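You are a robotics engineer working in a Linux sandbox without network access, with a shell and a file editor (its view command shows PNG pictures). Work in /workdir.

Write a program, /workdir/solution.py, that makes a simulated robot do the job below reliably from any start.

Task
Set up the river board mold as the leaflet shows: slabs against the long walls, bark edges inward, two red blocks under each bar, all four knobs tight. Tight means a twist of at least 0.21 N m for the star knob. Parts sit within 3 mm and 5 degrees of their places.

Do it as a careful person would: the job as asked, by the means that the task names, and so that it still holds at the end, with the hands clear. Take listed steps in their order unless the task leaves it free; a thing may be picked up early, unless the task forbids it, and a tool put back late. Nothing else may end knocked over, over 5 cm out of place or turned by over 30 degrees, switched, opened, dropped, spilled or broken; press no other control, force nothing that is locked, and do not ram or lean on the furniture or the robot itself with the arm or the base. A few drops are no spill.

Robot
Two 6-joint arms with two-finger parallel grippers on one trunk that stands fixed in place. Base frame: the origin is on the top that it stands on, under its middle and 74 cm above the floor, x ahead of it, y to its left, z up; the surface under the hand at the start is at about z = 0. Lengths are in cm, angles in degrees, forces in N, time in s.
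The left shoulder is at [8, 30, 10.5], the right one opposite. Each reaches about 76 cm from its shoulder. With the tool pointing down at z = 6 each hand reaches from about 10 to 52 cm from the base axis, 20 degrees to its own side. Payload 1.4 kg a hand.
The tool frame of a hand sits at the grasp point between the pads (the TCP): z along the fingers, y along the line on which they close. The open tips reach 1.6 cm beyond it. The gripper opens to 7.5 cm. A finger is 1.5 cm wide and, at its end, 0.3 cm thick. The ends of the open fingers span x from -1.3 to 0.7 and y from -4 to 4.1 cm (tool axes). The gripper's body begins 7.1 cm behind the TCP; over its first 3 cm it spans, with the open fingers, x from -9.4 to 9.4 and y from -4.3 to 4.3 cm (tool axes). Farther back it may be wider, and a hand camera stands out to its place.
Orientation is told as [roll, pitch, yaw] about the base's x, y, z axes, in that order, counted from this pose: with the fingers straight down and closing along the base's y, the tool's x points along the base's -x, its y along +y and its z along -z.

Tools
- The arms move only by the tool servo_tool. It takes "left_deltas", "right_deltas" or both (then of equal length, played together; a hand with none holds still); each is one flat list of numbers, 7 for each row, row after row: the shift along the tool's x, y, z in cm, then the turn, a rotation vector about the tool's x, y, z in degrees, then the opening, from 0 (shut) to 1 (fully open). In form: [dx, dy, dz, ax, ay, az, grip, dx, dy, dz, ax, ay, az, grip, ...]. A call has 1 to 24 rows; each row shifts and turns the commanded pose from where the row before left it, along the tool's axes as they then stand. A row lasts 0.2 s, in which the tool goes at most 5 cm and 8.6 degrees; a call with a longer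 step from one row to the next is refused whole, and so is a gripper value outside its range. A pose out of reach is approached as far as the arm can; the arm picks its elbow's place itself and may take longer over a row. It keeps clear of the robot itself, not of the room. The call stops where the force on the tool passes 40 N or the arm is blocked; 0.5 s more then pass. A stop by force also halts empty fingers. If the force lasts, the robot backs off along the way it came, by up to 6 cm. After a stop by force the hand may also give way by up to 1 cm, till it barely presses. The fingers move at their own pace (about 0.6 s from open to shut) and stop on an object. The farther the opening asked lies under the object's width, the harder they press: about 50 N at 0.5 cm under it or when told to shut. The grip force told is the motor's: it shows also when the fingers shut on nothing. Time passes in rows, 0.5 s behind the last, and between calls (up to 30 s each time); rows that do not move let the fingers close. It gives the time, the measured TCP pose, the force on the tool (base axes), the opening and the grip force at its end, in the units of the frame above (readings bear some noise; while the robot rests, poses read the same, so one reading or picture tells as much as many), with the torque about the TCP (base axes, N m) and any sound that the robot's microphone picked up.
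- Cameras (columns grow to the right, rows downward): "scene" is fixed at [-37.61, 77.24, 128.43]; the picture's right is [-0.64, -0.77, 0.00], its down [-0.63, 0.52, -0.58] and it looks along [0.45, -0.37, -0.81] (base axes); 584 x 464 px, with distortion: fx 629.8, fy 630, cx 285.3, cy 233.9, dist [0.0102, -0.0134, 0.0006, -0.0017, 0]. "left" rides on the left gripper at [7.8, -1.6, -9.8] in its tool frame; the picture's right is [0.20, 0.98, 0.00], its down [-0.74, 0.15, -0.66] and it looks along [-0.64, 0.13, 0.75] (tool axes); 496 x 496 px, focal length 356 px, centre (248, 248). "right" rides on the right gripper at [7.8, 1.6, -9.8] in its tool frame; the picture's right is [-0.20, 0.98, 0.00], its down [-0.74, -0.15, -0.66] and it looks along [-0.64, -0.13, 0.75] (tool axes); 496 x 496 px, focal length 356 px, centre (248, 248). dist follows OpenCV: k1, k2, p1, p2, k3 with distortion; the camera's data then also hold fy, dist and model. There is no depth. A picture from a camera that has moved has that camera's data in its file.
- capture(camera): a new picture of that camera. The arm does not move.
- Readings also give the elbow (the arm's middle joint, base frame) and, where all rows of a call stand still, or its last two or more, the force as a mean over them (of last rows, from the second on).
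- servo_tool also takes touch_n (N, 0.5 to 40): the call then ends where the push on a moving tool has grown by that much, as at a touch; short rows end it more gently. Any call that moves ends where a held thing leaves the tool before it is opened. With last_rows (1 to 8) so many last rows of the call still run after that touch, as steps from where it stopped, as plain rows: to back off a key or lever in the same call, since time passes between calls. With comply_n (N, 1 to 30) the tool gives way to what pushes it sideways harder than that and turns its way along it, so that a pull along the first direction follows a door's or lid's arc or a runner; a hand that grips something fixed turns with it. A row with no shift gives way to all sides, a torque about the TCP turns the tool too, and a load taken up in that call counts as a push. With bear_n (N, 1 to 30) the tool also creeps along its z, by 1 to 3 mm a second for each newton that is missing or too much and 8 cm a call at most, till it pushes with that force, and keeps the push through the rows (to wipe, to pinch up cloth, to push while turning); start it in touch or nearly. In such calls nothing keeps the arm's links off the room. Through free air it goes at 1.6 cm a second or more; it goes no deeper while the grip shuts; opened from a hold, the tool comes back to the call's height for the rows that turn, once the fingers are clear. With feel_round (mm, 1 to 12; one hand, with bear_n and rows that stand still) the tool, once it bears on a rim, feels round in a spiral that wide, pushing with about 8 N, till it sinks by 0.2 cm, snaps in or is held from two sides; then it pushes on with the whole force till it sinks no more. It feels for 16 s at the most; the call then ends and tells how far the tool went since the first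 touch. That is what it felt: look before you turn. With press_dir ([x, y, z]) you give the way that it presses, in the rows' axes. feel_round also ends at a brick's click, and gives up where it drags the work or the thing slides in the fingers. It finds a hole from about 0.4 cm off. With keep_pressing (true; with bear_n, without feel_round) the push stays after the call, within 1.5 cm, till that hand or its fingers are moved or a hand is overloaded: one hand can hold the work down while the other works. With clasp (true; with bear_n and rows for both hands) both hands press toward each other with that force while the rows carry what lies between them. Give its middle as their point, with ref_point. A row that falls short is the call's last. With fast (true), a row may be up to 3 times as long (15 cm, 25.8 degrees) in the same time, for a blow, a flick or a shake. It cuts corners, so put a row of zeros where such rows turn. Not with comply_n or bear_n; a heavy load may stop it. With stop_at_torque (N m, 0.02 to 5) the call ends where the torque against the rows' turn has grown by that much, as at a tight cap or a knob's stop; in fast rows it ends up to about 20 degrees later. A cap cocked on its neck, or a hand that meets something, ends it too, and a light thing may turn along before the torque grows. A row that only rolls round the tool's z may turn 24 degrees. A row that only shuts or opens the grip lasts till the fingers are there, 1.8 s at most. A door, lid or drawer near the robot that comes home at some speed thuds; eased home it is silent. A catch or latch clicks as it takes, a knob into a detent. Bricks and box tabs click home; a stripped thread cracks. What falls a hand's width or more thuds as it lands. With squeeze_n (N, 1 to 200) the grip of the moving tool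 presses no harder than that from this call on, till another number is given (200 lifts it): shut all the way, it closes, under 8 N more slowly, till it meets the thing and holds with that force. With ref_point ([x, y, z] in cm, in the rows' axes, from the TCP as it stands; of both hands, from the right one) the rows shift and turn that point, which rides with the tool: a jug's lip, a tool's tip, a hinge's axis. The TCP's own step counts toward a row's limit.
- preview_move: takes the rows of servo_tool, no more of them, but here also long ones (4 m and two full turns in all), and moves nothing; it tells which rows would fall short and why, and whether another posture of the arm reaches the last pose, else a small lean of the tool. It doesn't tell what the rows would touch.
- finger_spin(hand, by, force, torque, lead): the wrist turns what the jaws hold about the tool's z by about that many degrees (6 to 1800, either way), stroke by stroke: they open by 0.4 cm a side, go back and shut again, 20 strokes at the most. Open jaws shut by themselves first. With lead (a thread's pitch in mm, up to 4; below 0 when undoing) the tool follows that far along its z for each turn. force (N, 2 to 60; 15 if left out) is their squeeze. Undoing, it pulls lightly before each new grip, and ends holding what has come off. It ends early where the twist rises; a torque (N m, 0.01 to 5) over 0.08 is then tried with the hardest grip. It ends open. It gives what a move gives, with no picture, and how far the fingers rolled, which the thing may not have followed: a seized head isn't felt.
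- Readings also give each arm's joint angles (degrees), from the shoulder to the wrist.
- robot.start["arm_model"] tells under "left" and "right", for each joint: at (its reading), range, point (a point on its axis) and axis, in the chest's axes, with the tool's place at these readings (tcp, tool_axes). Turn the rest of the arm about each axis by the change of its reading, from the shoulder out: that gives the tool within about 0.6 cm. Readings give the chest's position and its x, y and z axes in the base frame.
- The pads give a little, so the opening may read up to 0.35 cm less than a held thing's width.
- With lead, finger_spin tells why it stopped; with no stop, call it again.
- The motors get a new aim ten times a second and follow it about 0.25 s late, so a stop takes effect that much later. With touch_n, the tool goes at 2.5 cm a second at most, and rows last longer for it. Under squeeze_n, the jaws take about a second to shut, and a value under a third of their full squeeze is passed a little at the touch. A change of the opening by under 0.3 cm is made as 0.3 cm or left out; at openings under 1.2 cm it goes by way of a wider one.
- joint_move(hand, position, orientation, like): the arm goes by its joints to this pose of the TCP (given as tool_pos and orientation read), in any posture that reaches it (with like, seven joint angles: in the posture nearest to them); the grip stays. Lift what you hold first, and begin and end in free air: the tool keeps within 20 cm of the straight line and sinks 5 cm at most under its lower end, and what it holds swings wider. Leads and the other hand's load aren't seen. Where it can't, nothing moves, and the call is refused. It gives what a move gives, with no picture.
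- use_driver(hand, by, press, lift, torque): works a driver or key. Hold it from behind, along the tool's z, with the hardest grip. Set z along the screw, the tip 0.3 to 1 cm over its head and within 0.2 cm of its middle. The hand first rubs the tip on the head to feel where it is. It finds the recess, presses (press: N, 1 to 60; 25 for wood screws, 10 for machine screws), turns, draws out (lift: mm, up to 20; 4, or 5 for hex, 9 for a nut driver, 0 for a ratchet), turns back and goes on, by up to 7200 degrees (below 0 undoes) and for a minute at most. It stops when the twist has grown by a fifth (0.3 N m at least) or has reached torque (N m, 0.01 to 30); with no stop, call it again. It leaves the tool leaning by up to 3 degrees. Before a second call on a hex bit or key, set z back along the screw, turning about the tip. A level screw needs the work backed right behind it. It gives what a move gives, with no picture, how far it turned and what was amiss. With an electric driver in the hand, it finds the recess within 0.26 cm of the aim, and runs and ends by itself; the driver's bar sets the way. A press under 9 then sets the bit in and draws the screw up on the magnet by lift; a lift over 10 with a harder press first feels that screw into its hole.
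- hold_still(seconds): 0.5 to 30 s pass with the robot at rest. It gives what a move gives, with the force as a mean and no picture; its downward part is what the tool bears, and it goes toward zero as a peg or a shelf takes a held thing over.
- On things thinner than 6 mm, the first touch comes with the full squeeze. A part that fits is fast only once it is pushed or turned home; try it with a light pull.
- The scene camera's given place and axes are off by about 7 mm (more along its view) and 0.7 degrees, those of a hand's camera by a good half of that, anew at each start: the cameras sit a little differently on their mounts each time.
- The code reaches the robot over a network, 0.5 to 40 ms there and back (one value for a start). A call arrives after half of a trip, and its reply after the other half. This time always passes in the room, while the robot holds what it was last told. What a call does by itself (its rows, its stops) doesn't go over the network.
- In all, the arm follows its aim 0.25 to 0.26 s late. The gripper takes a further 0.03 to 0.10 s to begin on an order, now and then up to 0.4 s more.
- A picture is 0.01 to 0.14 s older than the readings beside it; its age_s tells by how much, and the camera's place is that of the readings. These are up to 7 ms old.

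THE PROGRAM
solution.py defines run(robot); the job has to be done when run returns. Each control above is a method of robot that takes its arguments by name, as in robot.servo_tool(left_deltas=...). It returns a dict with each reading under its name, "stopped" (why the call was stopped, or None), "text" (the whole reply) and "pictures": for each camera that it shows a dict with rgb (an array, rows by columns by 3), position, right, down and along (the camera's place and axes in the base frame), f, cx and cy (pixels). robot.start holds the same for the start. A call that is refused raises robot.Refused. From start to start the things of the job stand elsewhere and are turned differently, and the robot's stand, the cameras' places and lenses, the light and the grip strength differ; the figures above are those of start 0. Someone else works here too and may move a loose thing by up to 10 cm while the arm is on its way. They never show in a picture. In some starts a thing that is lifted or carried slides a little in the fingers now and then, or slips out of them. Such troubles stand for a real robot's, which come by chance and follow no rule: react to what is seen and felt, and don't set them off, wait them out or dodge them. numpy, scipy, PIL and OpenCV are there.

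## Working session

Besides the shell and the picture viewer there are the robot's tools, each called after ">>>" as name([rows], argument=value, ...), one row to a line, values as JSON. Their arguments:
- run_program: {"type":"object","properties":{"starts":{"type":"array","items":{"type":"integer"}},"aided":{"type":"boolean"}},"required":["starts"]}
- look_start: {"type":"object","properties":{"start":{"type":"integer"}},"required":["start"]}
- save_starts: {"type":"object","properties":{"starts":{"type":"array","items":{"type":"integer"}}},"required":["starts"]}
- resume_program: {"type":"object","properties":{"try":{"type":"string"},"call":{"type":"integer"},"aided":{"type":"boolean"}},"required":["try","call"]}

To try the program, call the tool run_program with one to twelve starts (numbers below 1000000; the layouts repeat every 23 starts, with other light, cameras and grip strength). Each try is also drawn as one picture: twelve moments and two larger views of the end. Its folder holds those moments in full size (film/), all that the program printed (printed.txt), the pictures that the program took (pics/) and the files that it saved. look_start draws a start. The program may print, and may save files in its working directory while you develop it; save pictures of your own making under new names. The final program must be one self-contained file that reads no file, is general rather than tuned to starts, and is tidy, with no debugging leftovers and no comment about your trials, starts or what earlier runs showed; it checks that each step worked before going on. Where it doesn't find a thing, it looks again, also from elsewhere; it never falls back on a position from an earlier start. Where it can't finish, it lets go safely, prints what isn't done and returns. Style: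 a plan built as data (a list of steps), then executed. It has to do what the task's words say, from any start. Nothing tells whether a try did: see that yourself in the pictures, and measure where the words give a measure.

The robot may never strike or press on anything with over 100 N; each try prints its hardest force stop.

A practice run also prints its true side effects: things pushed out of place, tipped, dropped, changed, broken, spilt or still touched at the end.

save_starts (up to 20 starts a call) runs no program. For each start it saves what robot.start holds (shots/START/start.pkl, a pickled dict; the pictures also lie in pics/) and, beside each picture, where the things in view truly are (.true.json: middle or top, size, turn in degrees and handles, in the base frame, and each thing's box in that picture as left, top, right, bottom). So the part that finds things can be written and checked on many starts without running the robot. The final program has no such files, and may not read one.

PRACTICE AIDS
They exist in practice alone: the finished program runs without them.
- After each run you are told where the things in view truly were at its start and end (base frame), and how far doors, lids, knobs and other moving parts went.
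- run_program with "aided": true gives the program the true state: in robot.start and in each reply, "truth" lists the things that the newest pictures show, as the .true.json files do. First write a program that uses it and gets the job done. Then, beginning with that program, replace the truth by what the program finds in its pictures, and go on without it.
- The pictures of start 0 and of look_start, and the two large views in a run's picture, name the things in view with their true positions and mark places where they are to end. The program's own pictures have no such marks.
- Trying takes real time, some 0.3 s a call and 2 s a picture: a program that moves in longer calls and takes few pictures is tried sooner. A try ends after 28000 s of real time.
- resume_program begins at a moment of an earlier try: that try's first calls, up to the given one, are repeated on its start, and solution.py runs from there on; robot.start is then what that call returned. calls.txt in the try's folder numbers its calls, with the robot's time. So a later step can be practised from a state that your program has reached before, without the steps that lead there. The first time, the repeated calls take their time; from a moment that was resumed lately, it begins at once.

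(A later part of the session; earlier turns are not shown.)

>>> run_program(starts=[81,82,83,84,85,86,87,88,89,90,91,123])

```text
start 81: the program ran to its end; ended at 1872 s after 1124 calls; force stops 0; side effects: none; picture: runs/042_start81/film.png
truly, at the start (base frame, cm): mold base middle [32.0, 23.3, 3.8], turned -1.0 degrees; long white wall middle [28.3, 41.2, 1.5], turned -3.0 degrees; yellow end wall middle [13.1, 56.6, 1.5], turned -46.0 degrees; clamp bar middle [31.1, 57.5, 0.5], turned -102.0 degrees; long white wall middle [25.3, 46.6, 1.5], turned 0.0 degrees; yellow end wall middle [41.2, 70.6, 1.5], turned 178.0 degrees; clamp bar middle [37.4, -7.7, 0.5], turned -87.0 degrees; dark walnut slab middle [42.5, 7.1, 0.9], turned 171.0 degrees; pale maple slab middle [35.0, -2.4, 0.9], turned 180.0 degrees; red block middle [12.1, -14.7, 0.6], turned -106.0 degrees; red block middle [24.3, -16.9, 0.6], turned -99.0 degrees; red block middle [45.7, -14.5, 0.6], turned -74.0 degrees; red block middle [50.5, -5.4, 0.6], turned 95.0 degrees; star knob middle [23.0, 65.0, 1.0], turned -67.0 degrees; star knob middle [34.1, 72.0, 1.0], turned -11.0 degrees; star knob middle [20.7, -23.5, 1.0], turned -39.0 degrees
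truly, at the end (base frame, cm): mold base middle [32.0, 23.3, 3.8], turned -1.0 degrees; long white wall middle [32.1, 30.4, 3.7], turned -1.0 degrees; yellow end wall middle [43.6, 23.3, 3.7], turned 179.0 degrees; clamp bar middle [38.0, 23.2, 5.7], turned 179.0 degrees; long white wall middle [31.9, 16.2, 3.7], turned 179.0 degrees; yellow end wall middle [20.5, 23.3, 3.7], turned -1.0 degrees; clamp bar middle [26.0, 23.3, 5.7], turned 179.0 degrees; dark walnut slab middle [31.8, 19.7, 3.1], turned 179.0 degrees; pale maple slab middle [32.1, 27.0, 3.1], turned -1.0 degrees; red block middle [26.1, 27.2, 4.6], turned 165.0 degrees; red block middle [38.0, 27.3, 4.6], turned -39.0 degrees; red block middle [26.0, 19.5, 4.6], turned -164.0 degrees; red block middle [37.9, 19.3, 4.6], turned 5.0 degrees; star knob middle [37.9, 16.2, 7.1], turned -53.0 degrees; star knob middle [26.0, 30.4, 7.1], turned 81.0 degrees; star knob middle [38.0, 30.2, 7.1], turned 85.0 degrees
survey 17 [-0.03 -0.26  0.41  1.71  0.45  3.83] | Trouble with the end wall: the end wall does not go in | Trouble with the block: the block is off its place | The mold is set up. | calls 1125 pics 162 real 3659 robot 3510

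start 82: the program ran to its end; ended at 1789 s after 1061 calls; force stops 0; side effects: none; picture: runs/042_start82/film.png
truly, at the start (base frame, cm): mold base middle [33.7, 23.1, 3.8], turned -14.0 degrees; long white wall middle [35.0, 40.5, 1.5], turned 0.0 degrees; yellow end wall middle [23.3, 64.6, 1.5], turned 110.0 degrees; clamp bar middle [29.1, 51.4, 0.5], turned -97.0 degrees; long white wall middle [32.1, 45.3, 1.5], turned -2.0 degrees; yellow end wall middle [46.1, 63.7, 1.5], turned -19.0 degrees; clamp bar middle [42.5, -15.1, 0.5], turned 111.0 degrees; dark walnut slab middle [42.1, 2.0, 0.9], turned 169.0 degrees; pale maple slab middle [27.4, -6.7, 0.9], turned 179.0 degrees; red block middle [9.7, -16.6, 0.6], turned 141.0 degrees; red block middle [19.2, -15.9, 0.6], turned -129.0 degrees; red block middle [28.3, -13.4, 0.6], turned 5.0 degrees; red block middle [29.3, -19.8, 0.6], turned -146.0 degrees; star knob middle [22.0, 71.6, 1.0], turned 56.0 degrees; star knob middle [35.5, 57.2, 1.0], turned -172.0 degrees; star knob middle [26.1, -29.3, 1.0], turned -138.0 degrees
truly, at the end (base frame, cm): mold base middle [33.7, 23.1, 3.8], turned -14.0 degrees; long white wall middle [32.0, 16.2, 3.7], turned 166.0 degrees; yellow end wall middle [22.5, 25.9, 3.7], turned -14.0 degrees; clamp bar middle [39.6, 21.6, 5.7], turned 166.0 degrees; long white wall middle [35.4, 29.9, 3.7], turned -14.0 degrees; yellow end wall middle [44.9, 20.4, 3.7], turned 166.0 degrees; clamp bar middle [27.9, 24.5, 5.7], turned 166.0 degrees; dark walnut slab middle [34.5, 26.6, 3.1], turned -14.0 degrees; pale maple slab middle [32.9, 19.5, 3.1], turned 166.0 degrees; red block middle [38.5, 17.9, 4.6], turned 50.0 degrees; star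 knob middle [41.2, 28.4, 7.1], turned -144.0 degrees; star knob middle [29.6, 31.3, 7.1], turned -98.0 degrees; star knob middle [37.8, 14.8, 7.1], turned -124.0 degrees; star knob middle [26.2, 17.7, 7.1], turned 111.0 degrees; yellow paint jar middle [28.0, -42.0, 5.1], turned -112.0 degrees; green paint jar middle [43.0, -40.0, 5.1], turned -96.0 degrees
survey 17 [ 0.04 -0.04  0.1  -1.21  0.2   0.32] | The mold is set up. | calls 1062 pics 152 real 3698 robot 3567

start 83: the program ran to its end; ended at 1698 s after 1022 calls; force stops 0; side effects: none; picture: runs/042_start83/film.png
truly, at the start (base frame, cm): mold base middle [36.0, 35.0, 3.8], turned -2.0 degrees; long white wall middle [28.9, 50.0, 1.5], turned 0.0 degrees; yellow end wall middle [25.2, 69.7, 1.5], turned -93.0 degrees; clamp bar middle [34.5, 63.2, 0.5], turned -84.0 degrees; long white wall middle [36.7, 56.2, 1.5], turned -3.0 degrees; yellow end wall middle [44.6, 76.4, 1.5], turned -54.0 degrees; clamp bar middle [42.4, -3.9, 0.5], turned -80.0 degrees; dark walnut slab middle [35.3, 15.9, 0.9], turned -172.0 degrees; pale maple slab middle [28.8, 3.9, 0.9], turned 0.0 degrees; red block middle [8.4, -1.4, 0.6], turned -107.0 degrees; red block middle [20.4, -8.3, 0.6], turned -70.0 degrees; red block middle [26.2, -1.6, 0.6], turned -29.0 degrees; red block middle [31.0, -5.8, 0.6], turned -173.0 degrees; star knob middle [23.3, 77.8, 1.0], turned -150.0 degrees; star knob middle [30.7, 79.4, 1.0], turned -148.0 degrees; star knob middle [8.9, -11.7, 1.0], turned -17.0 degrees
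truly, at the end (base frame, cm): mold base middle [36.0, 35.1, 3.8], turned -2.0 degrees; long white wall middle [36.3, 42.1, 3.7], turned -2.0 degrees; yellow end wall middle [24.5, 35.5, 3.7], turned -2.0 degrees; clamp bar middle [30.0, 35.3, 5.7], turned -2.0 degrees; long white wall middle [35.7, 28.0, 3.7], turned 178.0 degrees; yellow end wall middle [47.5, 34.5, 3.7], turned -2.0 degrees; clamp bar middle [42.1, 34.9, 5.7], turned -2.0 degrees; dark walnut slab middle [35.9, 31.4, 3.1], turned 178.0 degrees; pale maple slab middle [36.3, 38.7, 3.1], turned -2.0 degrees; red block middle [29.9, 31.5, 4.6], turned -49.0 degrees; red block middle [30.2, 39.2, 4.6], turned -85.0 degrees; star knob middle [42.2, 41.8, 7.1], turned 55.0 degrees; star knob middle [30.2, 42.3, 7.1], turned -74.0 degrees; star knob middle [41.7, 27.8, 7.1], turned 20.0 degrees; yellow paint jar middle [28.0, -32.0, 5.1], turned -112.0 degrees; green paint jar middle [43.0, -30.0, 5.1], turned -96.0 degrees
survey 17 [-0.26  0.37 -0.08 -2.06  0.39 -0.27] | Trouble with the walnut slab: the left arm was stopped: stopped in row 5 (left hand): the held thing left the  | The mold is set up. | calls 1023 pics 147 real 3454 robot 3301

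start 84: the program ran to its end; ended at 1907 s after 1097 calls; force stops 0; side effects: none; picture: runs/042_start84/film.png
truly, at the start (base frame, cm): mold base middle [32.2, 24.6, 3.8], turned 173.0 degrees; long white wall middle [35.4, 41.7, 1.5], turned -2.0 degrees; yellow end wall middle [15.8, 49.8, 1.5], turned -165.0 degrees; clamp bar middle [36.6, 54.5, 0.5], turned 92.0 degrees; long white wall middle [35.0, 46.5, 1.5], turned 0.0 degrees; clamp bar middle [37.6, -13.5, 0.5], turned -84.0 degrees; dark walnut slab middle [34.2, 4.3, 0.9], turned -169.0 degrees; pale maple slab middle [45.6, -5.6, 0.9], turned 176.0 degrees; red block middle [14.3, -24.0, 0.6], turned 143.0 degrees; red block middle [22.2, -10.0, 0.6], turned -80.0 degrees; red block middle [21.4, -21.7, 0.6], turned 19.0 degrees; red block middle [34.7, -19.8, 0.6], turned -116.0 degrees; star knob middle [33.0, 72.3, 1.0], turned 146.0 degrees; star knob middle [32.1, 61.7, 1.0], turned 88.0 degrees; star knob middle [37.2, -28.1, 1.0], turned -103.0 degrees; star knob middle [43.4, -25.3, 1.0], turned 3.0 degrees
truly, at the end (base frame, cm): mold base middle [32.2, 24.6, 3.8], turned 173.0 degrees; long white wall middle [33.0, 31.6, 3.7], turned -6.0 degrees; yellow end wall middle [20.7, 25.9, 3.7], turned -7.0 degrees; clamp bar middle [26.3, 25.3, 5.7], turned -6.0 degrees; long white wall middle [31.4, 17.6, 3.7], turned 173.0 degrees; yellow end wall middle [43.7, 23.3, 3.7], turned 173.0 degrees; clamp bar middle [38.2, 23.9, 5.7], turned -7.0 degrees; dark walnut slab middle [31.7, 21.0, 3.1], turned 173.0 degrees; pale maple slab middle [32.7, 28.2, 3.1], turned -6.0 degrees; red block middle [38.8, 27.7, 4.6], turned 48.0 degrees; red block middle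 [25.9, 21.5, 4.6], turned 4.0 degrees; red block middle [37.7, 20.1, 4.6], turned 103.0 degrees; red block middle [26.7, 29.3, 4.6], turned 147.0 degrees; star knob middle [27.2, 65.7, 1.2], turned 143.0 degrees; star knob middle [25.5, 18.3, 7.1], turned 115.0 degrees; star knob middle [37.4, 17.0, 7.1], turned -125.0 degrees
survey 17 [ 0.18 -0.62 -0.16 -1.7   1.2   0.09] | Trouble with the block: the block is off its place | Trouble with the knob: no way to stand the knob up was found | Trouble with the knob: no way to stand the knob up was found | Trouble with the knob: no way to stand the knob up was found | Trouble with the knob: no way to stand the knob up was found | Trouble with the knob: no way to stand the knob up was found | Not done: knobs tight | calls 1098 pics 187 real 3510 robot 3353

start 85: the program ran to its end; ended at 1788 s after 1098 calls; force stops 0; side effects: none; picture: runs/042_start85/film.png
truly, at the start (base frame, cm): mold base middle [33.9, 32.1, 3.8], turned 19.0 degrees; long white wall middle [34.4, 50.6, 1.5], turned -1.0 degrees; yellow end wall middle [34.1, 71.7, 1.5], turned 85.0 degrees; clamp bar middle [35.0, 62.5, 0.5], turned -90.0 degrees; long white wall middle [33.7, 56.9, 1.5], turned 5.0 degrees; yellow end wall middle [47.0, 75.8, 1.5], turned 175.0 degrees; clamp bar middle [32.3, -4.5, 0.5], turned 75.0 degrees; dark walnut slab middle [33.0, 10.6, 0.9], turned 179.0 degrees; pale maple slab middle [34.6, 3.4, 0.9], turned -177.0 degrees; red block middle [12.1, 4.5, 0.6], turned 17.0 degrees; red block middle [37.1, -15.1, 0.6], turned -102.0 degrees; red block middle [27.9, -12.6, 0.6], turned -68.0 degrees; red block middle [50.4, 1.4, 0.6], turned -111.0 degrees; star knob middle [21.6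, 74.8, 1.0], turned -158.0 degrees; star knob middle [30.2, 79.1, 1.0], turned -58.0 degrees; star knob middle [24.8, -17.6, 1.0], turned 97.0 degrees
truly, at the end (base frame, cm): mold base middle [33.9, 32.1, 3.8], turned 19.0 degrees; long white wall middle [31.5, 38.8, 3.7], turned 19.0 degrees; yellow end wall middle [44.8, 36.0, 3.7], turned 19.0 degrees; clamp bar middle [28.2, 30.2, 5.7], turned -161.0 degrees; long white wall middle [36.2, 25.4, 3.7], turned -161.0 degrees; yellow end wall middle [23.1, 28.2, 3.7], turned 19.0 degrees; clamp bar middle [39.6, 34.1, 5.7], turned 19.0 degrees; dark walnut slab middle [35.1, 28.7, 3.1], turned -161.0 degrees; pale maple slab middle [32.7, 35.6, 3.1], turned 19.0 degrees; star knob middle [30.6, 23.6, 7.1], turned -106.0 degrees; star knob middle [26.0, 36.8, 7.1], turned 41.0 degrees; star knob middle [41.9, 27.5, 7.1], turned -34.0 degrees; star knob middle [37.3, 40.7, 7.1], turned 176.0 degrees; yellow paint jar middle [28.0, -32.0, 5.1], turned -112.0 degrees; green paint jar middle [43.0, -30.0, 5.1], turned -96.0 degrees; leaflet middle [65.5, 35.1, 13.3], turned -90.0 degrees
survey 17 [-0.19 -0.27  0.25  1.69  0.4   2.42] | Trouble with the block: the block is off its place | Trouble with the knob: the knob does not show in the fingers | The mold is set up. | calls 1099 pics 155 real 3678 robot 3566

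start 86: the program ran to its end; ended at 1755 s after 1052 calls; force stops 0; side effects: none; picture: runs/042_start86/film.png
truly, at the start (base frame, cm): mold base middle [32.3, 27.4, 3.8], turned 166.0 degrees; long white wall middle [23.4, 48.8, 1.5], turned -1.0 degrees; yellow end wall middle [35.8, 72.6, 1.5], turned -85.0 degrees; clamp bar middle [35.7, 62.4, 0.5], turned -83.0 degrees; long white wall middle [31.4, 55.2, 1.5], turned -4.0 degrees; yellow end wall middle [41.9, 66.7, 1.5], turned -90.0 degrees; clamp bar middle [36.6, -2.9, 0.5], turned -91.0 degrees; dark walnut slab middle [35.9, 10.0, 0.9], turned 178.0 degrees; pale maple slab middle [29.9, 3.4, 0.9], turned -178.0 degrees; red block middle [10.3, -5.2, 0.6], turned -107.0 degrees; red block middle [17.9, -3.9, 0.6], turned -121.0 degrees; red block middle [48.7, -2.9, 0.6], turned 98.0 degrees; red block middle [58.4, -5.8, 0.6], turned 164.0 degrees; star knob middle [5.0, 65.6, 1.0], turned 110.0 degrees; star knob middle [42.3, 77.6, 1.0], turned 101.0 degrees; star knob middle [28.4, -16.8, 1.0], turned -125.0 degrees
truly, at the end (base frame, cm): mold base middle [32.3, 27.4, 3.8], turned 166.0 degrees; long white wall middle [34.0, 34.3, 3.7], turned -14.0 degrees; yellow end wall middle [21.1, 30.1, 3.7], turned -13.0 degrees; clamp bar middle [26.5, 28.9, 5.7], turned -14.0 degrees; long white wall middle [30.7, 20.6, 3.7], turned 167.0 degrees; yellow end wall middle [43.5, 24.7, 3.7], turned -13.0 degrees; clamp bar middle [38.1, 26.0, 5.7], turned 166.0 degrees; dark walnut slab middle [33.1, 30.9, 3.1], turned -14.0 degrees; pale maple slab middle [31.3, 23.9, 3.1], turned 167.0 degrees; red block middle [37.2, 22.3, 4.6], turned 59.0 degrees; red block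 middle [39.1, 29.9, 4.6], turned -120.0 degrees; star knob middle [36.5, 19.2, 7.1], turned 130.0 degrees; star knob middle [28.1, 35.6, 7.1], turned 164.0 degrees; star knob middle [39.8, 32.8, 7.1], turned -87.0 degrees; star knob middle [24.8, 22.0, 7.1], turned -171.0 degrees; yellow paint jar middle [28.0, -32.0, 5.1], turned -112.0 degrees
survey 17 [ 0.79  0.28 -0.2  -2.47  0.46  3.68] | The mold is set up. | calls 1053 pics 155 real 3464 robot 3315

start 87: the program ran to its end; ended at 2125 s after 1172 calls; force stops 0; side effects: none; picture: runs/042_start87/film.png
truly, at the start (base frame, cm): mold base middle [31.8, 30.1, 3.8], turned 2.0 degrees; long white wall middle [31.2, 44.4, 1.5], turned 2.0 degrees; yellow end wall middle [5.7, 47.7, 1.5], turned -38.0 degrees; clamp bar middle [30.7, 56.9, 0.5], turned -92.0 degrees; long white wall middle [32.7, 51.5, 1.5], turned 4.0 degrees; yellow end wall middle [35.3, 67.5, 1.5], turned 19.0 degrees; clamp bar middle [33.8, -10.1, 0.5], turned -91.0 degrees; dark walnut slab middle [24.4, 5.4, 0.9], turned 5.0 degrees; pale maple slab middle [27.3, -2.1, 0.9], turned 180.0 degrees; red block middle [4.7, -7.6, 0.6], turned -161.0 degrees; red block middle [17.2, -9.6, 0.6], turned -95.0 degrees; red block middle [36.6, -22.7, 0.6], turned 115.0 degrees; red block middle [53.5, -1.5, 0.6], turned 21.0 degrees; star knob middle [4.9, 67.7, 1.0], turned -169.0 degrees; star knob middle [19.4, 62.6, 1.0], turned -97.0 degrees; star knob middle [19.4, -21.9, 1.0], turned 46.0 degrees
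truly, at the end (base frame, cm): mold base middle [31.8, 30.1, 3.8], turned 2.0 degrees; long white wall middle [31.6, 37.2, 3.7], turned 2.0 degrees; yellow end wall middle [43.4, 30.5, 3.7], turned 2.0 degrees; clamp bar middle [37.8, 30.4, 5.7], turned -178.0 degrees; long white wall middle [32.1, 23.1, 3.7], turned -178.0 degrees; yellow end wall middle [20.3, 29.7, 3.7], turned 2.0 degrees; clamp bar middle [25.8, 29.9, 5.7], turned -178.0 degrees; dark walnut slab middle [31.6, 33.8, 3.1], turned 2.0 degrees; pale maple slab middle [31.8, 26.5, 3.1], turned -178.0 degrees; red block middle [25.7, 33.8, 4.6], turned -178.0 degrees; red block middle [37.7, 34.4, 4.6], turned 113.0 degrees; star knob middle [26.0, 22.9, 7.1], turned -166.0 degrees; star knob middle [38.0, 23.4, 7.1], turned 147.0 degrees; star knob middle [25.5, 36.9, 7.1], turned 103.0 degrees; star knob middle [37.5, 37.3, 7.1], turned -137.0 degrees; yellow paint jar middle [23.0, -37.0, 5.1], turned -112.0 degrees
survey 16 [ 0.37 -0.26 -0.18 -2.16  2.79  3.4 ] | MISSED block 5.27 | The mold is set up. | calls 1173 pics 182 real 3846 robot 3659

start 88: the program ran to its end; ended at 1715 s after 1082 calls; force stops 0; side effects: none; picture: runs/042_start88/film.png
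truly, at the start (base frame, cm): mold base middle [33.5, 30.4, 3.8], turned 79.0 degrees; long white wall middle [33.5, 51.1, 1.5], turned 1.0 degrees; clamp bar middle [35.6, 62.6, 0.5], turned -91.0 degrees; long white wall middle [34.2, 56.4, 1.5], turned -178.0 degrees; yellow end wall middle [36.2, 76.7, 1.5], turned -6.0 degrees; clamp bar middle [38.0, -5.4, 0.5], turned -83.0 degrees; dark walnut slab middle [32.4, 9.1, 0.9], turned -180.0 degrees; pale maple slab middle [31.4, 2.0, 0.9], turned 180.0 degrees; red block middle [13.0, -1.6, 0.6], turned -139.0 degrees; red block middle [25.9, -3.4, 0.6], turned -72.0 degrees; red block middle [33.0, -13.6, 0.6], turned -58.0 degrees; red block middle [40.8, -14.6, 0.6], turned 17.0 degrees; star knob middle [22.1, 69.7, 1.0], turned 172.0 degrees; star knob middle [25.6, 78.4, 1.0], turned 172.0 degrees; star knob middle [19.3, -12.6, 1.0], turned 102.0 degrees; star knob middle [38.7, -21.8, 1.0], turned -50.0 degrees
truly, at the end (base frame, cm): mold base middle [33.5, 30.4, 3.8], turned 79.0 degrees; long white wall middle [26.6, 31.7, 3.7], turned 78.0 degrees; yellow end wall middle [35.7, 41.7, 3.7], turned -101.0 degrees; clamp bar middle [32.4, 24.4, 5.7], turned -101.0 degrees; long white wall middle [40.5, 29.0, 3.7], turned -101.0 degrees; yellow end wall middle [31.2, 19.0, 3.7], turned -101.0 degrees; clamp bar middle [34.7, 36.2, 5.7], turned -101.0 degrees; dark walnut slab middle [37.1, 29.6, 3.1], turned -101.0 degrees; pale maple slab middle [30.0, 31.1, 3.1], turned 78.0 degrees; red block middle [28.6, 25.2, 4.6], turned -31.0 degrees; red block middle [30.8, 37.1, 4.6], turned -84.0 degrees; red block middle [36.3, 23.7, 4.6], turned -70.0 degrees; red block middle [38.5, 35.6, 4.6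], turned 4.0 degrees; star knob middle [25.5, 25.8, 7.1], turned -168.0 degrees; star knob middle [41.5, 34.9, 7.1], turned -151.0 degrees; star knob middle [39.2, 23.1, 7.1], turned 141.0 degrees
survey 17 [ 0.27 -0.31 -0.05 -2.77 -2.72 -0.23] | Trouble with the block: the block is off its place | The mold is set up. | calls 1083 pics 158 real 3628 robot 3509

start 89: the program ran to its end; ended at 1749 s after 1060 calls; force stops 0; side effects: none; picture: runs/042_start89/film.png
truly, at the start (base frame, cm): mold base middle [37.8, 30.9, 3.8], turned -88.0 degrees; long white wall middle [36.2, 51.6, 1.5], turned -3.0 degrees; yellow end wall middle [38.2, 60.4, 1.5], turned -89.0 degrees; clamp bar middle [32.0, 64.8, 0.5], turned -92.0 degrees; long white wall middle [35.0, 56.5, 1.5], turned 0.0 degrees; yellow end wall middle [46.3, 73.2, 1.5], turned -162.0 degrees; clamp bar middle [42.5, -4.0, 0.5], turned -98.0 degrees; dark walnut slab middle [34.7, 10.9, 0.9], turned -178.0 degrees; pale maple slab middle [41.4, 3.3, 0.9], turned -179.0 degrees; red block middle [21.8, -1.8, 0.6], turned 173.0 degrees; red block middle [31.2, -9.2, 0.6], turned -104.0 degrees; red block middle [45.3, -10.7, 0.6], turned -110.0 degrees; red block middle [26.4, -0.5, 0.6], turned -52.0 degrees; star knob middle [19.6, 76.8, 1.0], turned 101.0 degrees; star knob middle [28.3, 80.1, 1.0], turned 170.0 degrees; star knob middle [15.6, -20.4, 1.0], turned -176.0 degrees
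truly, at the end (base frame, cm): mold base middle [37.8, 30.9, 3.8], turned -88.0 degrees; long white wall middle [44.8, 31.2, 3.7], turned -88.0 degrees; yellow end wall middle [38.3, 19.4, 3.7], turned -88.0 degrees; clamp bar middle [37.6, 37.0, 5.7], turned -88.0 degrees; long white wall middle [30.7, 30.6, 3.7], turned 92.0 degrees; yellow end wall middle [37.3, 42.3, 3.7], turned 92.0 degrees; clamp bar middle [38.0, 24.9, 5.7], turned -88.0 degrees; dark walnut slab middle [41.4, 31.0, 3.1], turned -88.0 degrees; pale maple slab middle [34.1, 30.9, 3.1], turned 92.0 degrees; red block middle [33.7, 36.6, 4.6], turned 176.0 degrees; red block middle [41.8, 25.0, 4.6], turned -137.0 degrees; red block middle [34.1, 24.6, 4.6], turned -49.0 degrees; star knob middle [44.5, 37.2, 7.1], turned 154.0 degrees; star knob middle [45.0, 25.2, 7.1], turned -165.0 degrees; star knob middle [31.0, 24.7, 7.1], turned -172.0 degrees; yellow paint jar middle [28.0, -32.0, 5.1], turned -112.0 degrees
survey 17 [ 0.34 -0.72  0.01  0.37  1.88 -4.71] | The mold is set up. | calls 1061 pics 148 real 3439 robot 3265

start 90: the program ran to its end; ended at 1668 s after 1009 calls; force stops 0; side effects: none; picture: runs/042_start90/film.png
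truly, at the start (base frame, cm): mold base middle [32.1, 27.5, 3.8], turned -178.0 degrees; long white wall middle [33.9, 42.5, 1.5], turned 1.0 degrees; yellow end wall middle [9.4, 64.5, 1.5], turned 96.0 degrees; clamp bar middle [23.2, 55.9, 0.5], turned -83.0 degrees; long white wall middle [30.0, 49.0, 1.5], turned -5.0 degrees; yellow end wall middle [36.9, 66.5, 1.5], turned 24.0 degrees; clamp bar middle [40.2, -4.8, 0.5], turned -88.0 degrees; dark walnut slab middle [38.2, 12.4, 0.9], turned -175.0 degrees; pale maple slab middle [34.4, 2.3, 0.9], turned -172.0 degrees; red block middle [21.4, -10.9, 0.6], turned 84.0 degrees; red block middle [16.1, -1.4, 0.6], turned -74.0 degrees; red block middle [33.0, -13.0, 0.6], turned 89.0 degrees; red block middle [53.7, -3.4, 0.6], turned -38.0 degrees; star knob middle [15.9, 76.3, 1.0], turned -75.0 degrees; star knob middle [28.9, 81.7, 1.0], turned -136.0 degrees; star knob middle [9.1, -13.5, 1.0], turned -148.0 degrees
truly, at the end (base frame, cm): mold base middle [32.1, 27.5, 3.8], turned -178.0 degrees; long white wall middle [32.0, 34.6, 3.7], turned 2.0 degrees; yellow end wall middle [43.7, 28.0, 3.7], turned 2.0 degrees; clamp bar middle [26.1, 27.3, 5.7], turned -179.0 degrees; long white wall middle [32.4, 20.5, 3.7], turned -178.0 degrees; yellow end wall middle [20.6, 27.2, 3.7], turned 2.0 degrees; clamp bar middle [38.2, 27.8, 5.7], turned -178.0 degrees; dark walnut slab middle [32.2, 23.9, 3.1], turned -178.0 degrees; pale maple slab middle [32.1, 31.2, 3.1], turned 2.0 degrees; red block middle [26.2, 23.4, 4.6], turned -11.0 degrees; red block middle [38.1, 31.6, 4.6], turned 152.0 degrees; red block middle [38.3, 23.8, 4.6], turned 55.0 degrees; star knob middle [25.9, 34.3, 7.1],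 turned -31.0 degrees; star knob middle [26.4, 20.4, 7.1], turned -124.0 degrees; star knob middle [37.9, 34.7, 7.1], turned -88.0 degrees; star knob middle [38.4, 20.7, 7.1], turned 10.0 degrees
survey 17 [ 0.18 -0.12  0.08  0.25  3.17 -0.95] | The mold is set up. | calls 1010 pics 142 real 3405 robot 3259

start 91: the program ran to its end; ended at 1429 s after 1171 calls; force stops 0; side effects: none; picture: runs/042_start91/film.png
truly, at the start (base frame, cm): mold base middle [34.2, 25.4, 3.8], turned 2.0 degrees; long white wall middle [29.7, 46.3, 1.5], turned 25.0 degrees; yellow end wall middle [8.6, 69.0, 1.5], turned 177.0 degrees; clamp bar middle [34.0, 64.4, 0.5], turned -89.0 degrees; long white wall middle [25.6, 57.1, 1.5], turned -1.0 degrees; yellow end wall middle [38.4, 77.6, 1.5], turned 175.0 degrees; clamp bar middle [32.3, -8.4, 0.5], turned 73.0 degrees; dark walnut slab middle [33.5, 9.9, 0.9], turned -178.0 degrees; pale maple slab middle [42.3, 1.2, 0.9], turned 168.0 degrees; red block middle [21.6, -1.4, 0.6], turned -96.0 degrees; red block middle [20.1, -6.0, 0.6], turned 122.0 degrees; red block middle [37.3, -19.7, 0.6], turned -162.0 degrees; red block middle [30.7, -19.7, 0.6], turned 116.0 degrees; star knob middle [24.5, 72.5, 1.0], turned 114.0 degrees; star knob middle [30.4, 74.4, 1.0], turned -102.0 degrees; star knob middle [19.9, -19.6, 1.0], turned -30.0 degrees
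truly, at the end (base frame, cm): mold base middle [34.2, 25.4, 3.8], turned 2.0 degrees; long white wall middle [33.9, 32.4, 3.7], turned 2.0 degrees; yellow end wall middle [45.8, 25.7, 3.7], turned -178.0 degrees; clamp bar middle [34.0, 64.4, 0.5], turned -89.0 degrees; long white wall middle [34.5, 18.3, 3.7], turned -178.0 degrees; yellow end wall middle [22.7, 24.7, 3.7], turned 2.0 degrees; clamp bar middle [32.3, -8.4, 0.5], turned 73.0 degrees; dark walnut slab middle [34.3, 21.7, 3.1], turned -178.0 degrees; pale maple slab middle [34.2, 29.0, 3.1], turned 2.0 degrees; red block middle [40.0, 29.5, 4.6], turned -93.0 degrees; red block middle [27.9, 29.0, 4.6], turned 34.0 degrees; red block middle [37.3, -19.7, 0.6], turned -162.0 degrees; red block middle [30.7, -19.7, 0.6], turned 116.0 degrees; star knob middle [24.5, 72.5, 1.0], turned 114.0 degrees; star knob middle [30.4, 74.4, 1.0], turned -102.0 degrees; star knob middle [19.9, -19.6, 1.0], turned -30.0 degrees
survey 17 [ 0.47 -0.13 -0.2  -0.42  0.7   1.16] | MISSED block 0.0 | MISSED block 0.0 | MISSED block 0.0 | MISSED block 0.0 | MISSED block 0.0 | MISSED block 0.0 | MISSED block 0.0 | ...103 | MISSED block 0.0 | Trouble with the block: the block could not be taken | Not done: blocks on the slabs; slabs checked once more; blocks checked once more; bars over the studs; knobs t | calls 1172 pics 174 real 2084 robot 1780

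start 123: the program ran to its end; ended at 1733 s after 1074 calls; force stops 0; side effects: none; picture: runs/042_start123/film.png
truly, at the start (base frame, cm): mold base middle [24.2, 26.9, 3.8], turned -87.0 degrees; long white wall middle [27.5, 46.3, 1.5], turned 2.0 degrees; yellow end wall middle [8.8, 57.3, 1.5], turned -59.0 degrees; clamp bar middle [34.8, 58.6, 0.5], turned -98.0 degrees; long white wall middle [31.6, 53.0, 1.5], turned -1.0 degrees; yellow end wall middle [37.9, 64.0, 1.5], turned -95.0 degrees; clamp bar middle [32.2, -9.2, 0.5], turned -94.0 degrees; dark walnut slab middle [30.6, 6.4, 0.9], turned -179.0 degrees; pale maple slab middle [34.3, -2.3, 0.9], turned 173.0 degrees; red block middle [10.7, 0.0, 0.6], turned 49.0 degrees; red block middle [14.9, -13.0, 0.6], turned -117.0 degrees; red block middle [23.8, -14.2, 0.6], turned -89.0 degrees; red block middle [30.0, -15.2, 0.6], turned 93.0 degrees; star knob middle [18.1, 64.6, 1.0], turned 163.0 degrees; star knob middle [32.7, 73.7, 1.0], turned 98.0 degrees; star knob middle [5.1, -9.3, 1.0], turned -62.0 degrees
truly, at the end (base frame, cm): mold base middle [24.1, 26.9, 3.8], turned -87.0 degrees; long white wall middle [31.2, 27.3, 3.7], turned -87.0 degrees; yellow end wall middle [23.7, 38.5, 3.7], turned -87.0 degrees; clamp bar middle [23.8, 33.0, 5.7], turned -87.0 degrees; long white wall middle [17.0, 26.6, 3.7], turned 93.0 degrees; yellow end wall middle [24.8, 15.5, 3.7], turned -87.0 degrees; clamp bar middle [24.3, 20.9, 5.7], turned -87.0 degrees; dark walnut slab middle [27.8, 27.1, 3.1], turned -87.0 degrees; pale maple slab middle [20.5, 26.7, 3.1], turned 93.0 degrees; red block middle [20.4, 20.7, 4.6], turned 171.0 degrees; red block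 middle [28.4, 21.1, 4.6], turned -116.0 degrees; red block middle [19.8, 32.7, 4.6], turned -53.0 degrees; star knob middle [16.8, 32.6, 7.1], turned -131.0 degrees; star knob middle [30.8, 33.3, 7.1], turned 29.0 degrees; star knob middle [17.4, 20.6, 7.1], turned -100.0 degrees; yellow paint jar middle [23.0, -37.0, 5.1], turned -112.0 degrees
survey 17 [ 0.05 -0.27  0.3   1.77  0.95 -0.31] | Trouble with the block: the block is off its place | The mold is set up. | calls 1075 pics 141 real 3527 robot 3377
```

```bash
cd /workdir && ls runs | tail -15 && wc -l src/p*.py && grep -n "" runs/042_start84/full.txt | cut -c1-170 | grep -v "pic" | head -150
```

```text
040_start6
041_start10
041_start6
042_start123
042_start81
042_start82
042_start83
042_start84
042_start85
042_start86
042_start87
042_start88
042_start89
042_start90
042_start91
  137 src/p1_geometry.py
  182 src/p2_shapes.py
  358 src/p3_world.py
  132 src/p4_find.py
  153 src/p5_arm.py
  233 src/p6_plan.py
  549 src/p7_work.py
   67 src/p8_run.py
 1811 total
1:   excess 1.2
25:survey 17 [ 0.18 -0.62 -0.16 -1.7   1.2   0.09]
26: == checkpoint 54  t=86
28:   follow long wall 0.98 0.5
30:   settle [-1.83 -0.06 -1.1 ] [ 0.11  0.49 -0.04]
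31:   settle [0.27 0.69 1.48] [-0.11 -0.28  0.26]
32:   settle [-0.13  0.79  0.88] [ 0.5   0.01 -0.06]
34:   follow long wall 0.84 0.075
35:   follow long wall 0.84 0.3
36:   follow long wall 0.85 0.8999999999999999
37:   held [ 0.01  0.03 -2.45 -0.17  0.05  0.22] 2.56
39:   follow long wall 0.84 0.075
40:   follow long wall 0.85 0.3
41:   follow long wall 0.86 0.8999999999999999
42:   held [ 0.01  0.03 -2.45 -0.17  0.05  0.22] 2.56
43:   follow base 0.86 0.03
44:   follow base 0.86 0.4
46:   follow long wall 0.84 0.075
47:   follow long wall 0.85 0.3
48:   follow long wall 0.86 0.8999999999999999
49:   held [ 0.01  0.03 -2.45 -0.17  0.05  0.23] 2.56
50:   follow base 1.0 0.03
51:   settle [ 0.66  1.32 -1.01] [ 0.03 -0.06 -0.23]
52:   settle [ 0.16 -0.28 -1.11] [-0.06  0.05 -0.22]
53:   settle [ 0.46  0.72 -0.91] [0.04 0.04 0.07]
54:   settle [ 0.06 -0.68 -1.01] [ 0.04  0.04 -0.03]
56:   follow long wall 0.85 0.075
57:   follow long wall 0.85 0.3
58:   follow long wall 0.86 0.8999999999999999
59:   held [ 0.01  0.03 -2.45 -0.18  0.05  0.22] 2.56
60:   follow base 1.0 0.03
61:  align [ 0.57 -0.32 -1.01] [0.57 0.43 1.03]
62:   settle [ 0.18  0.59 -1.71] [ 0.04 -0.08  0.19]
63:   settle [-1.32 -0.21 -1.21] [-0.11  0.34 -0.1 ]
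64:   settle [-0.82 -0.21 -1.21] [-0.04  0.12  0.2 ]
65:  sink 4.50 [ 0.55 -0.59 45.09] [ 0.55  0.72 45.19] [-0.6 -0.3 -0.9]
66:  sink 2.65 [-0.44 -0.92 26.1 ] [ 0.44  0.93 26.2 ] [-0.5 -0.4 -1.5]
67:  sink -0.55 [0.56 0.04 1.14] [0.56 0.28 1.37] [ 3.9 -0.3  4.2]
68:   excess 1.4
70:   follow base 0.78 0.03
71:   follow base 0.81 0.4
72:   follow long wall 0.97 0.12
73: INSPECT long wall [-0.8  -0.33  0.53] [0.8  0.55 0.66] 
74: == checkpoint 82  t=142
75:   excess 1.2
77:   follow long wall 0.98 0.5
79:   settle [-2.39 -1.18 -1.87] [-0.09  0.37  0.14]
80:   settle [-1.99 -1.48 -1.87] [-0.09  0.37 -0.16]
81:   settle [-0.59 -0.28  0.13] [-0.08 -0.03  0.14]
82:   settle [2.65 1.03 1.56] [ 0.14 -0.37  0.03]
83:   settle [ 0.35  0.03 -0.64] [ 0.04 -0.07  0.03]
84:   excess 1.8
86:   follow long wall 0.91 0.075
87:   held [ 0.01 -0.   -2.32  0.04 -0.16  0.03] 2.56
88:   settle [-0.53 -2.46  1.24] [-0.22 -0.39 -0.05]
89: set down [23.15 53.52 -0.04  0.01  0.   -1.05]
91:   follow long wall 0.95 0.5
93:   settle [-0.86 -0.52 -0.5 ] [-0.02 -0.02 -0.1 ]
94:   settle [1.21 1.04 0.92] [ 0.35 -0.5  -0.18]
95:   settle [0.01 0.34 1.02] [ 0.15 -0.16  0.21]
96:   excess 1.4
98:   follow long wall 0.82 0.075
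99:   follow long wall 0.82 0.3
100:   follow long wall 0.82 0.8999999999999999
101:   held [  -0.06   -0.02   -2.43    0.03    0.19 -180.21] 2.56
103:   follow long wall 0.81 0.075
104:   follow long wall 0.8 0.3
105:   follow long wall 0.81 0.8999999999999999
106:   held [  -0.06   -0.02   -2.43    0.03    0.19 -180.21] 2.56
107:   follow base 0.95 0.03
108:   excess 1.3
110:   follow long wall 0.82 0.075
111:   follow long wall 0.82 0.3
112:   follow long wall 0.83 0.8999999999999999
113:   held [  -0.06   -0.02   -2.43    0.03    0.18 -180.21] 2.56
114:   follow base 0.87 0.03
115:   follow base 0.87 0.4
116:   settle [ 1.29 -0.77 -1.1 ] [ 0.05 -0.3  -0.21]
117:   settle [-0.01  1.53 -0.9 ] [0.31 0.18 0.18]
118:   settle [-0.61 -0.47 -0.9 ] [ 0.21  0.19 -0.12]
119:   settle [-0.01  0.33 -0.9 ] [-0.    0.11  0.09]
121:   follow long wall 0.81 0.075
122:   follow long wall 0.81 0.3
123:   follow long wall 0.82 0.8999999999999999
124:   held [  -0.06   -0.02   -2.43    0.03    0.18 -180.2 ] 2.56
125:   follow base 0.88 0.03
126:  align [ 0.09  1.   -0.95] [0.09 1.15 1.08]
127:   settle [ 0.14  0.07 -1.12] [-0.    0.1  -0.02]
128:   settle [-0.26 -0.53 -0.82] [0.11 0.19 0.07]
129:   settle [ 0.54 -0.23 -0.32] [-0.02 -0.09 -0.02]
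131:   follow long wall 0.8 0.075
132:   follow long wall 0.81 0.3
133:   follow long wall 0.81 0.8999999999999999
134:   held [  -0.06   -0.02   -2.43    0.03    0.18 -180.21] 2.56
135:   follow base 0.88 0.03
136:  align [-0.6   0.28 -0.21] [0.6  0.28 0.29]
137:   settle [ 0.8  -0.55  1.39] [-0.16 -0.26  0.01]
138:   settle [-0.6  -0.35  0.09] [ 0.16 -0.09 -0.21]
139:  sink 4.50 [-1.14  0.73 46.55] [ 1.14  0.84 47.13] [ 0.2  0.1 -3.2]
140:  sink 2.65 [-1.3   0.15 30.2 ] [ 1.31  0.17 31.02] [ 0.7 -0.4 -1.6]
141:  sink 2.12 [-1.3   1.17 24.58] [ 1.31  1.29 25.29] [ 0.8  0.1 -0.9]
142:  sink -0.55 [-0.76  1.29  1.67] [0.76 1.3  2.25] [ 3.8 -0.7  3.5]
144:   follow base 0.85 0.03
145:   follow base 0.86 0.4
146:   follow long wall 0.93 0.12
147: INSPECT long wall [0.65 0.18 0.29] [0.65 0.28 0.3 ] 
148: == checkpoint 132  t=206
150:   follow end wall 0.89 0.5
152:   settle [-0.62 -0.95 -0.46] [-0.   -0.08  0.09]
153:   settle [-1.03 -0.42 -0.12] [ 0.02 -0.11 -0.01]
155:   follow end wall 1.0 0.075
156:   held [ 1.06 -0.07 -2.4  -1.12 -0.19 -0.31] 1.12
158:   follow end wall 0.94 0.075
159:   held [ 0.91 -0.11 -2.45 -0.54 -0.17 -0.3 ] 1.1
160:   follow base 0.96 0.03
161:   settle [-0.3  -1.66  0.49] [-0.22 -0.3  -0.38]
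162:   settle [-0.9   0.34 -1.11] [ 0.35  0.35 -0.09]
163:   settle [-0.8  -0.16  0.19] [-0.42 -0.28  0.22]
164:   settle [-0.4   1.24 -1.01] [ 0.24  0.26 -0.18]
165:   settle [-1.5  -0.46 -0.91] [0.25 0.36 0.21]
166:   settle [ 0.    1.04 -0.21] [-0.09 -0.01  0.22]
168:   follow end wall 0.98 0.075
169:   held [ 0.9  -0.11 -2.45 -0.58 -0.16 -0.33] 1.1
170:   follow base 0.94 0.03
171:  align [-0.71  0.15 -0.26] [0.71 0.17 0.28]
172:   settle [ 1.62 -1.26  6.73] [-0.24 -0.5  -0.21]
173:   settle [ 1.62 -0.36  5.93] [-0.54 -0.47  0.19]
174:   settle [ 1.62 -0.86  6.03] [-0.44 -0.48 -0.01]
175:   settle [ 1.62 -0.96  5.73] [-0.43 -0.38 -0.02]
176:  sink 2.10 [ 0.49  1.99 33.23] [ 0.49  2.31 33.45] [-2.  -0.5 10. ]
177:   settle [-0.44  0.09 -0.19] [-0.05  0.38 -0.13]
179:   follow end wall 0.95 0.075
180:   held [ 0.9  -0.11 -2.45 -0.6  -0.14 -0.34] 1.1
181:   follow base 0.92 0.03
182:  align [-0.05 -0.54 -0.21] [0.06 0.67 0.33]
183:  sweep [-0.99  4.41 33.53]
184:  sink 2.10 [-0.1   5.08 33.18] [ 0.1   5.12 33.31] [-0.3  1.5 11.3]
185:   settle [-1.3  -0.19 -1.54] [ 0.11  0.29 -0.01]
186:   settle [ 0.9  -0.19 -0.14] [-0.14 -0.19 -0.1 ]
187:   settle [-0.7  -0.29  0.06] [ 0.08 -0.01  0.4 ]
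189:   follow end wall 0.95 0.075
190:   held [ 0.9  -0.11 -2.45 -0.61 -0.13 -0.34] 1.1
191:   follow base 0.78 0.03
192:   follow base 0.8 0.4
193:  align [ 1.28 -0.68 -0.48] [1.29 1.61 0.52]
194:   settle [-0.29 -0.31 -0.03] [-0.08  0.09  0.34]
196:   follow end wall 0.98 0.075
197:   held [ 0.9  -0.11 -2.45 -0.61 -0.13 -0.35] 1.1
198:   follow base 0.8 0.03
199:   follow base 0.82 0.4
```

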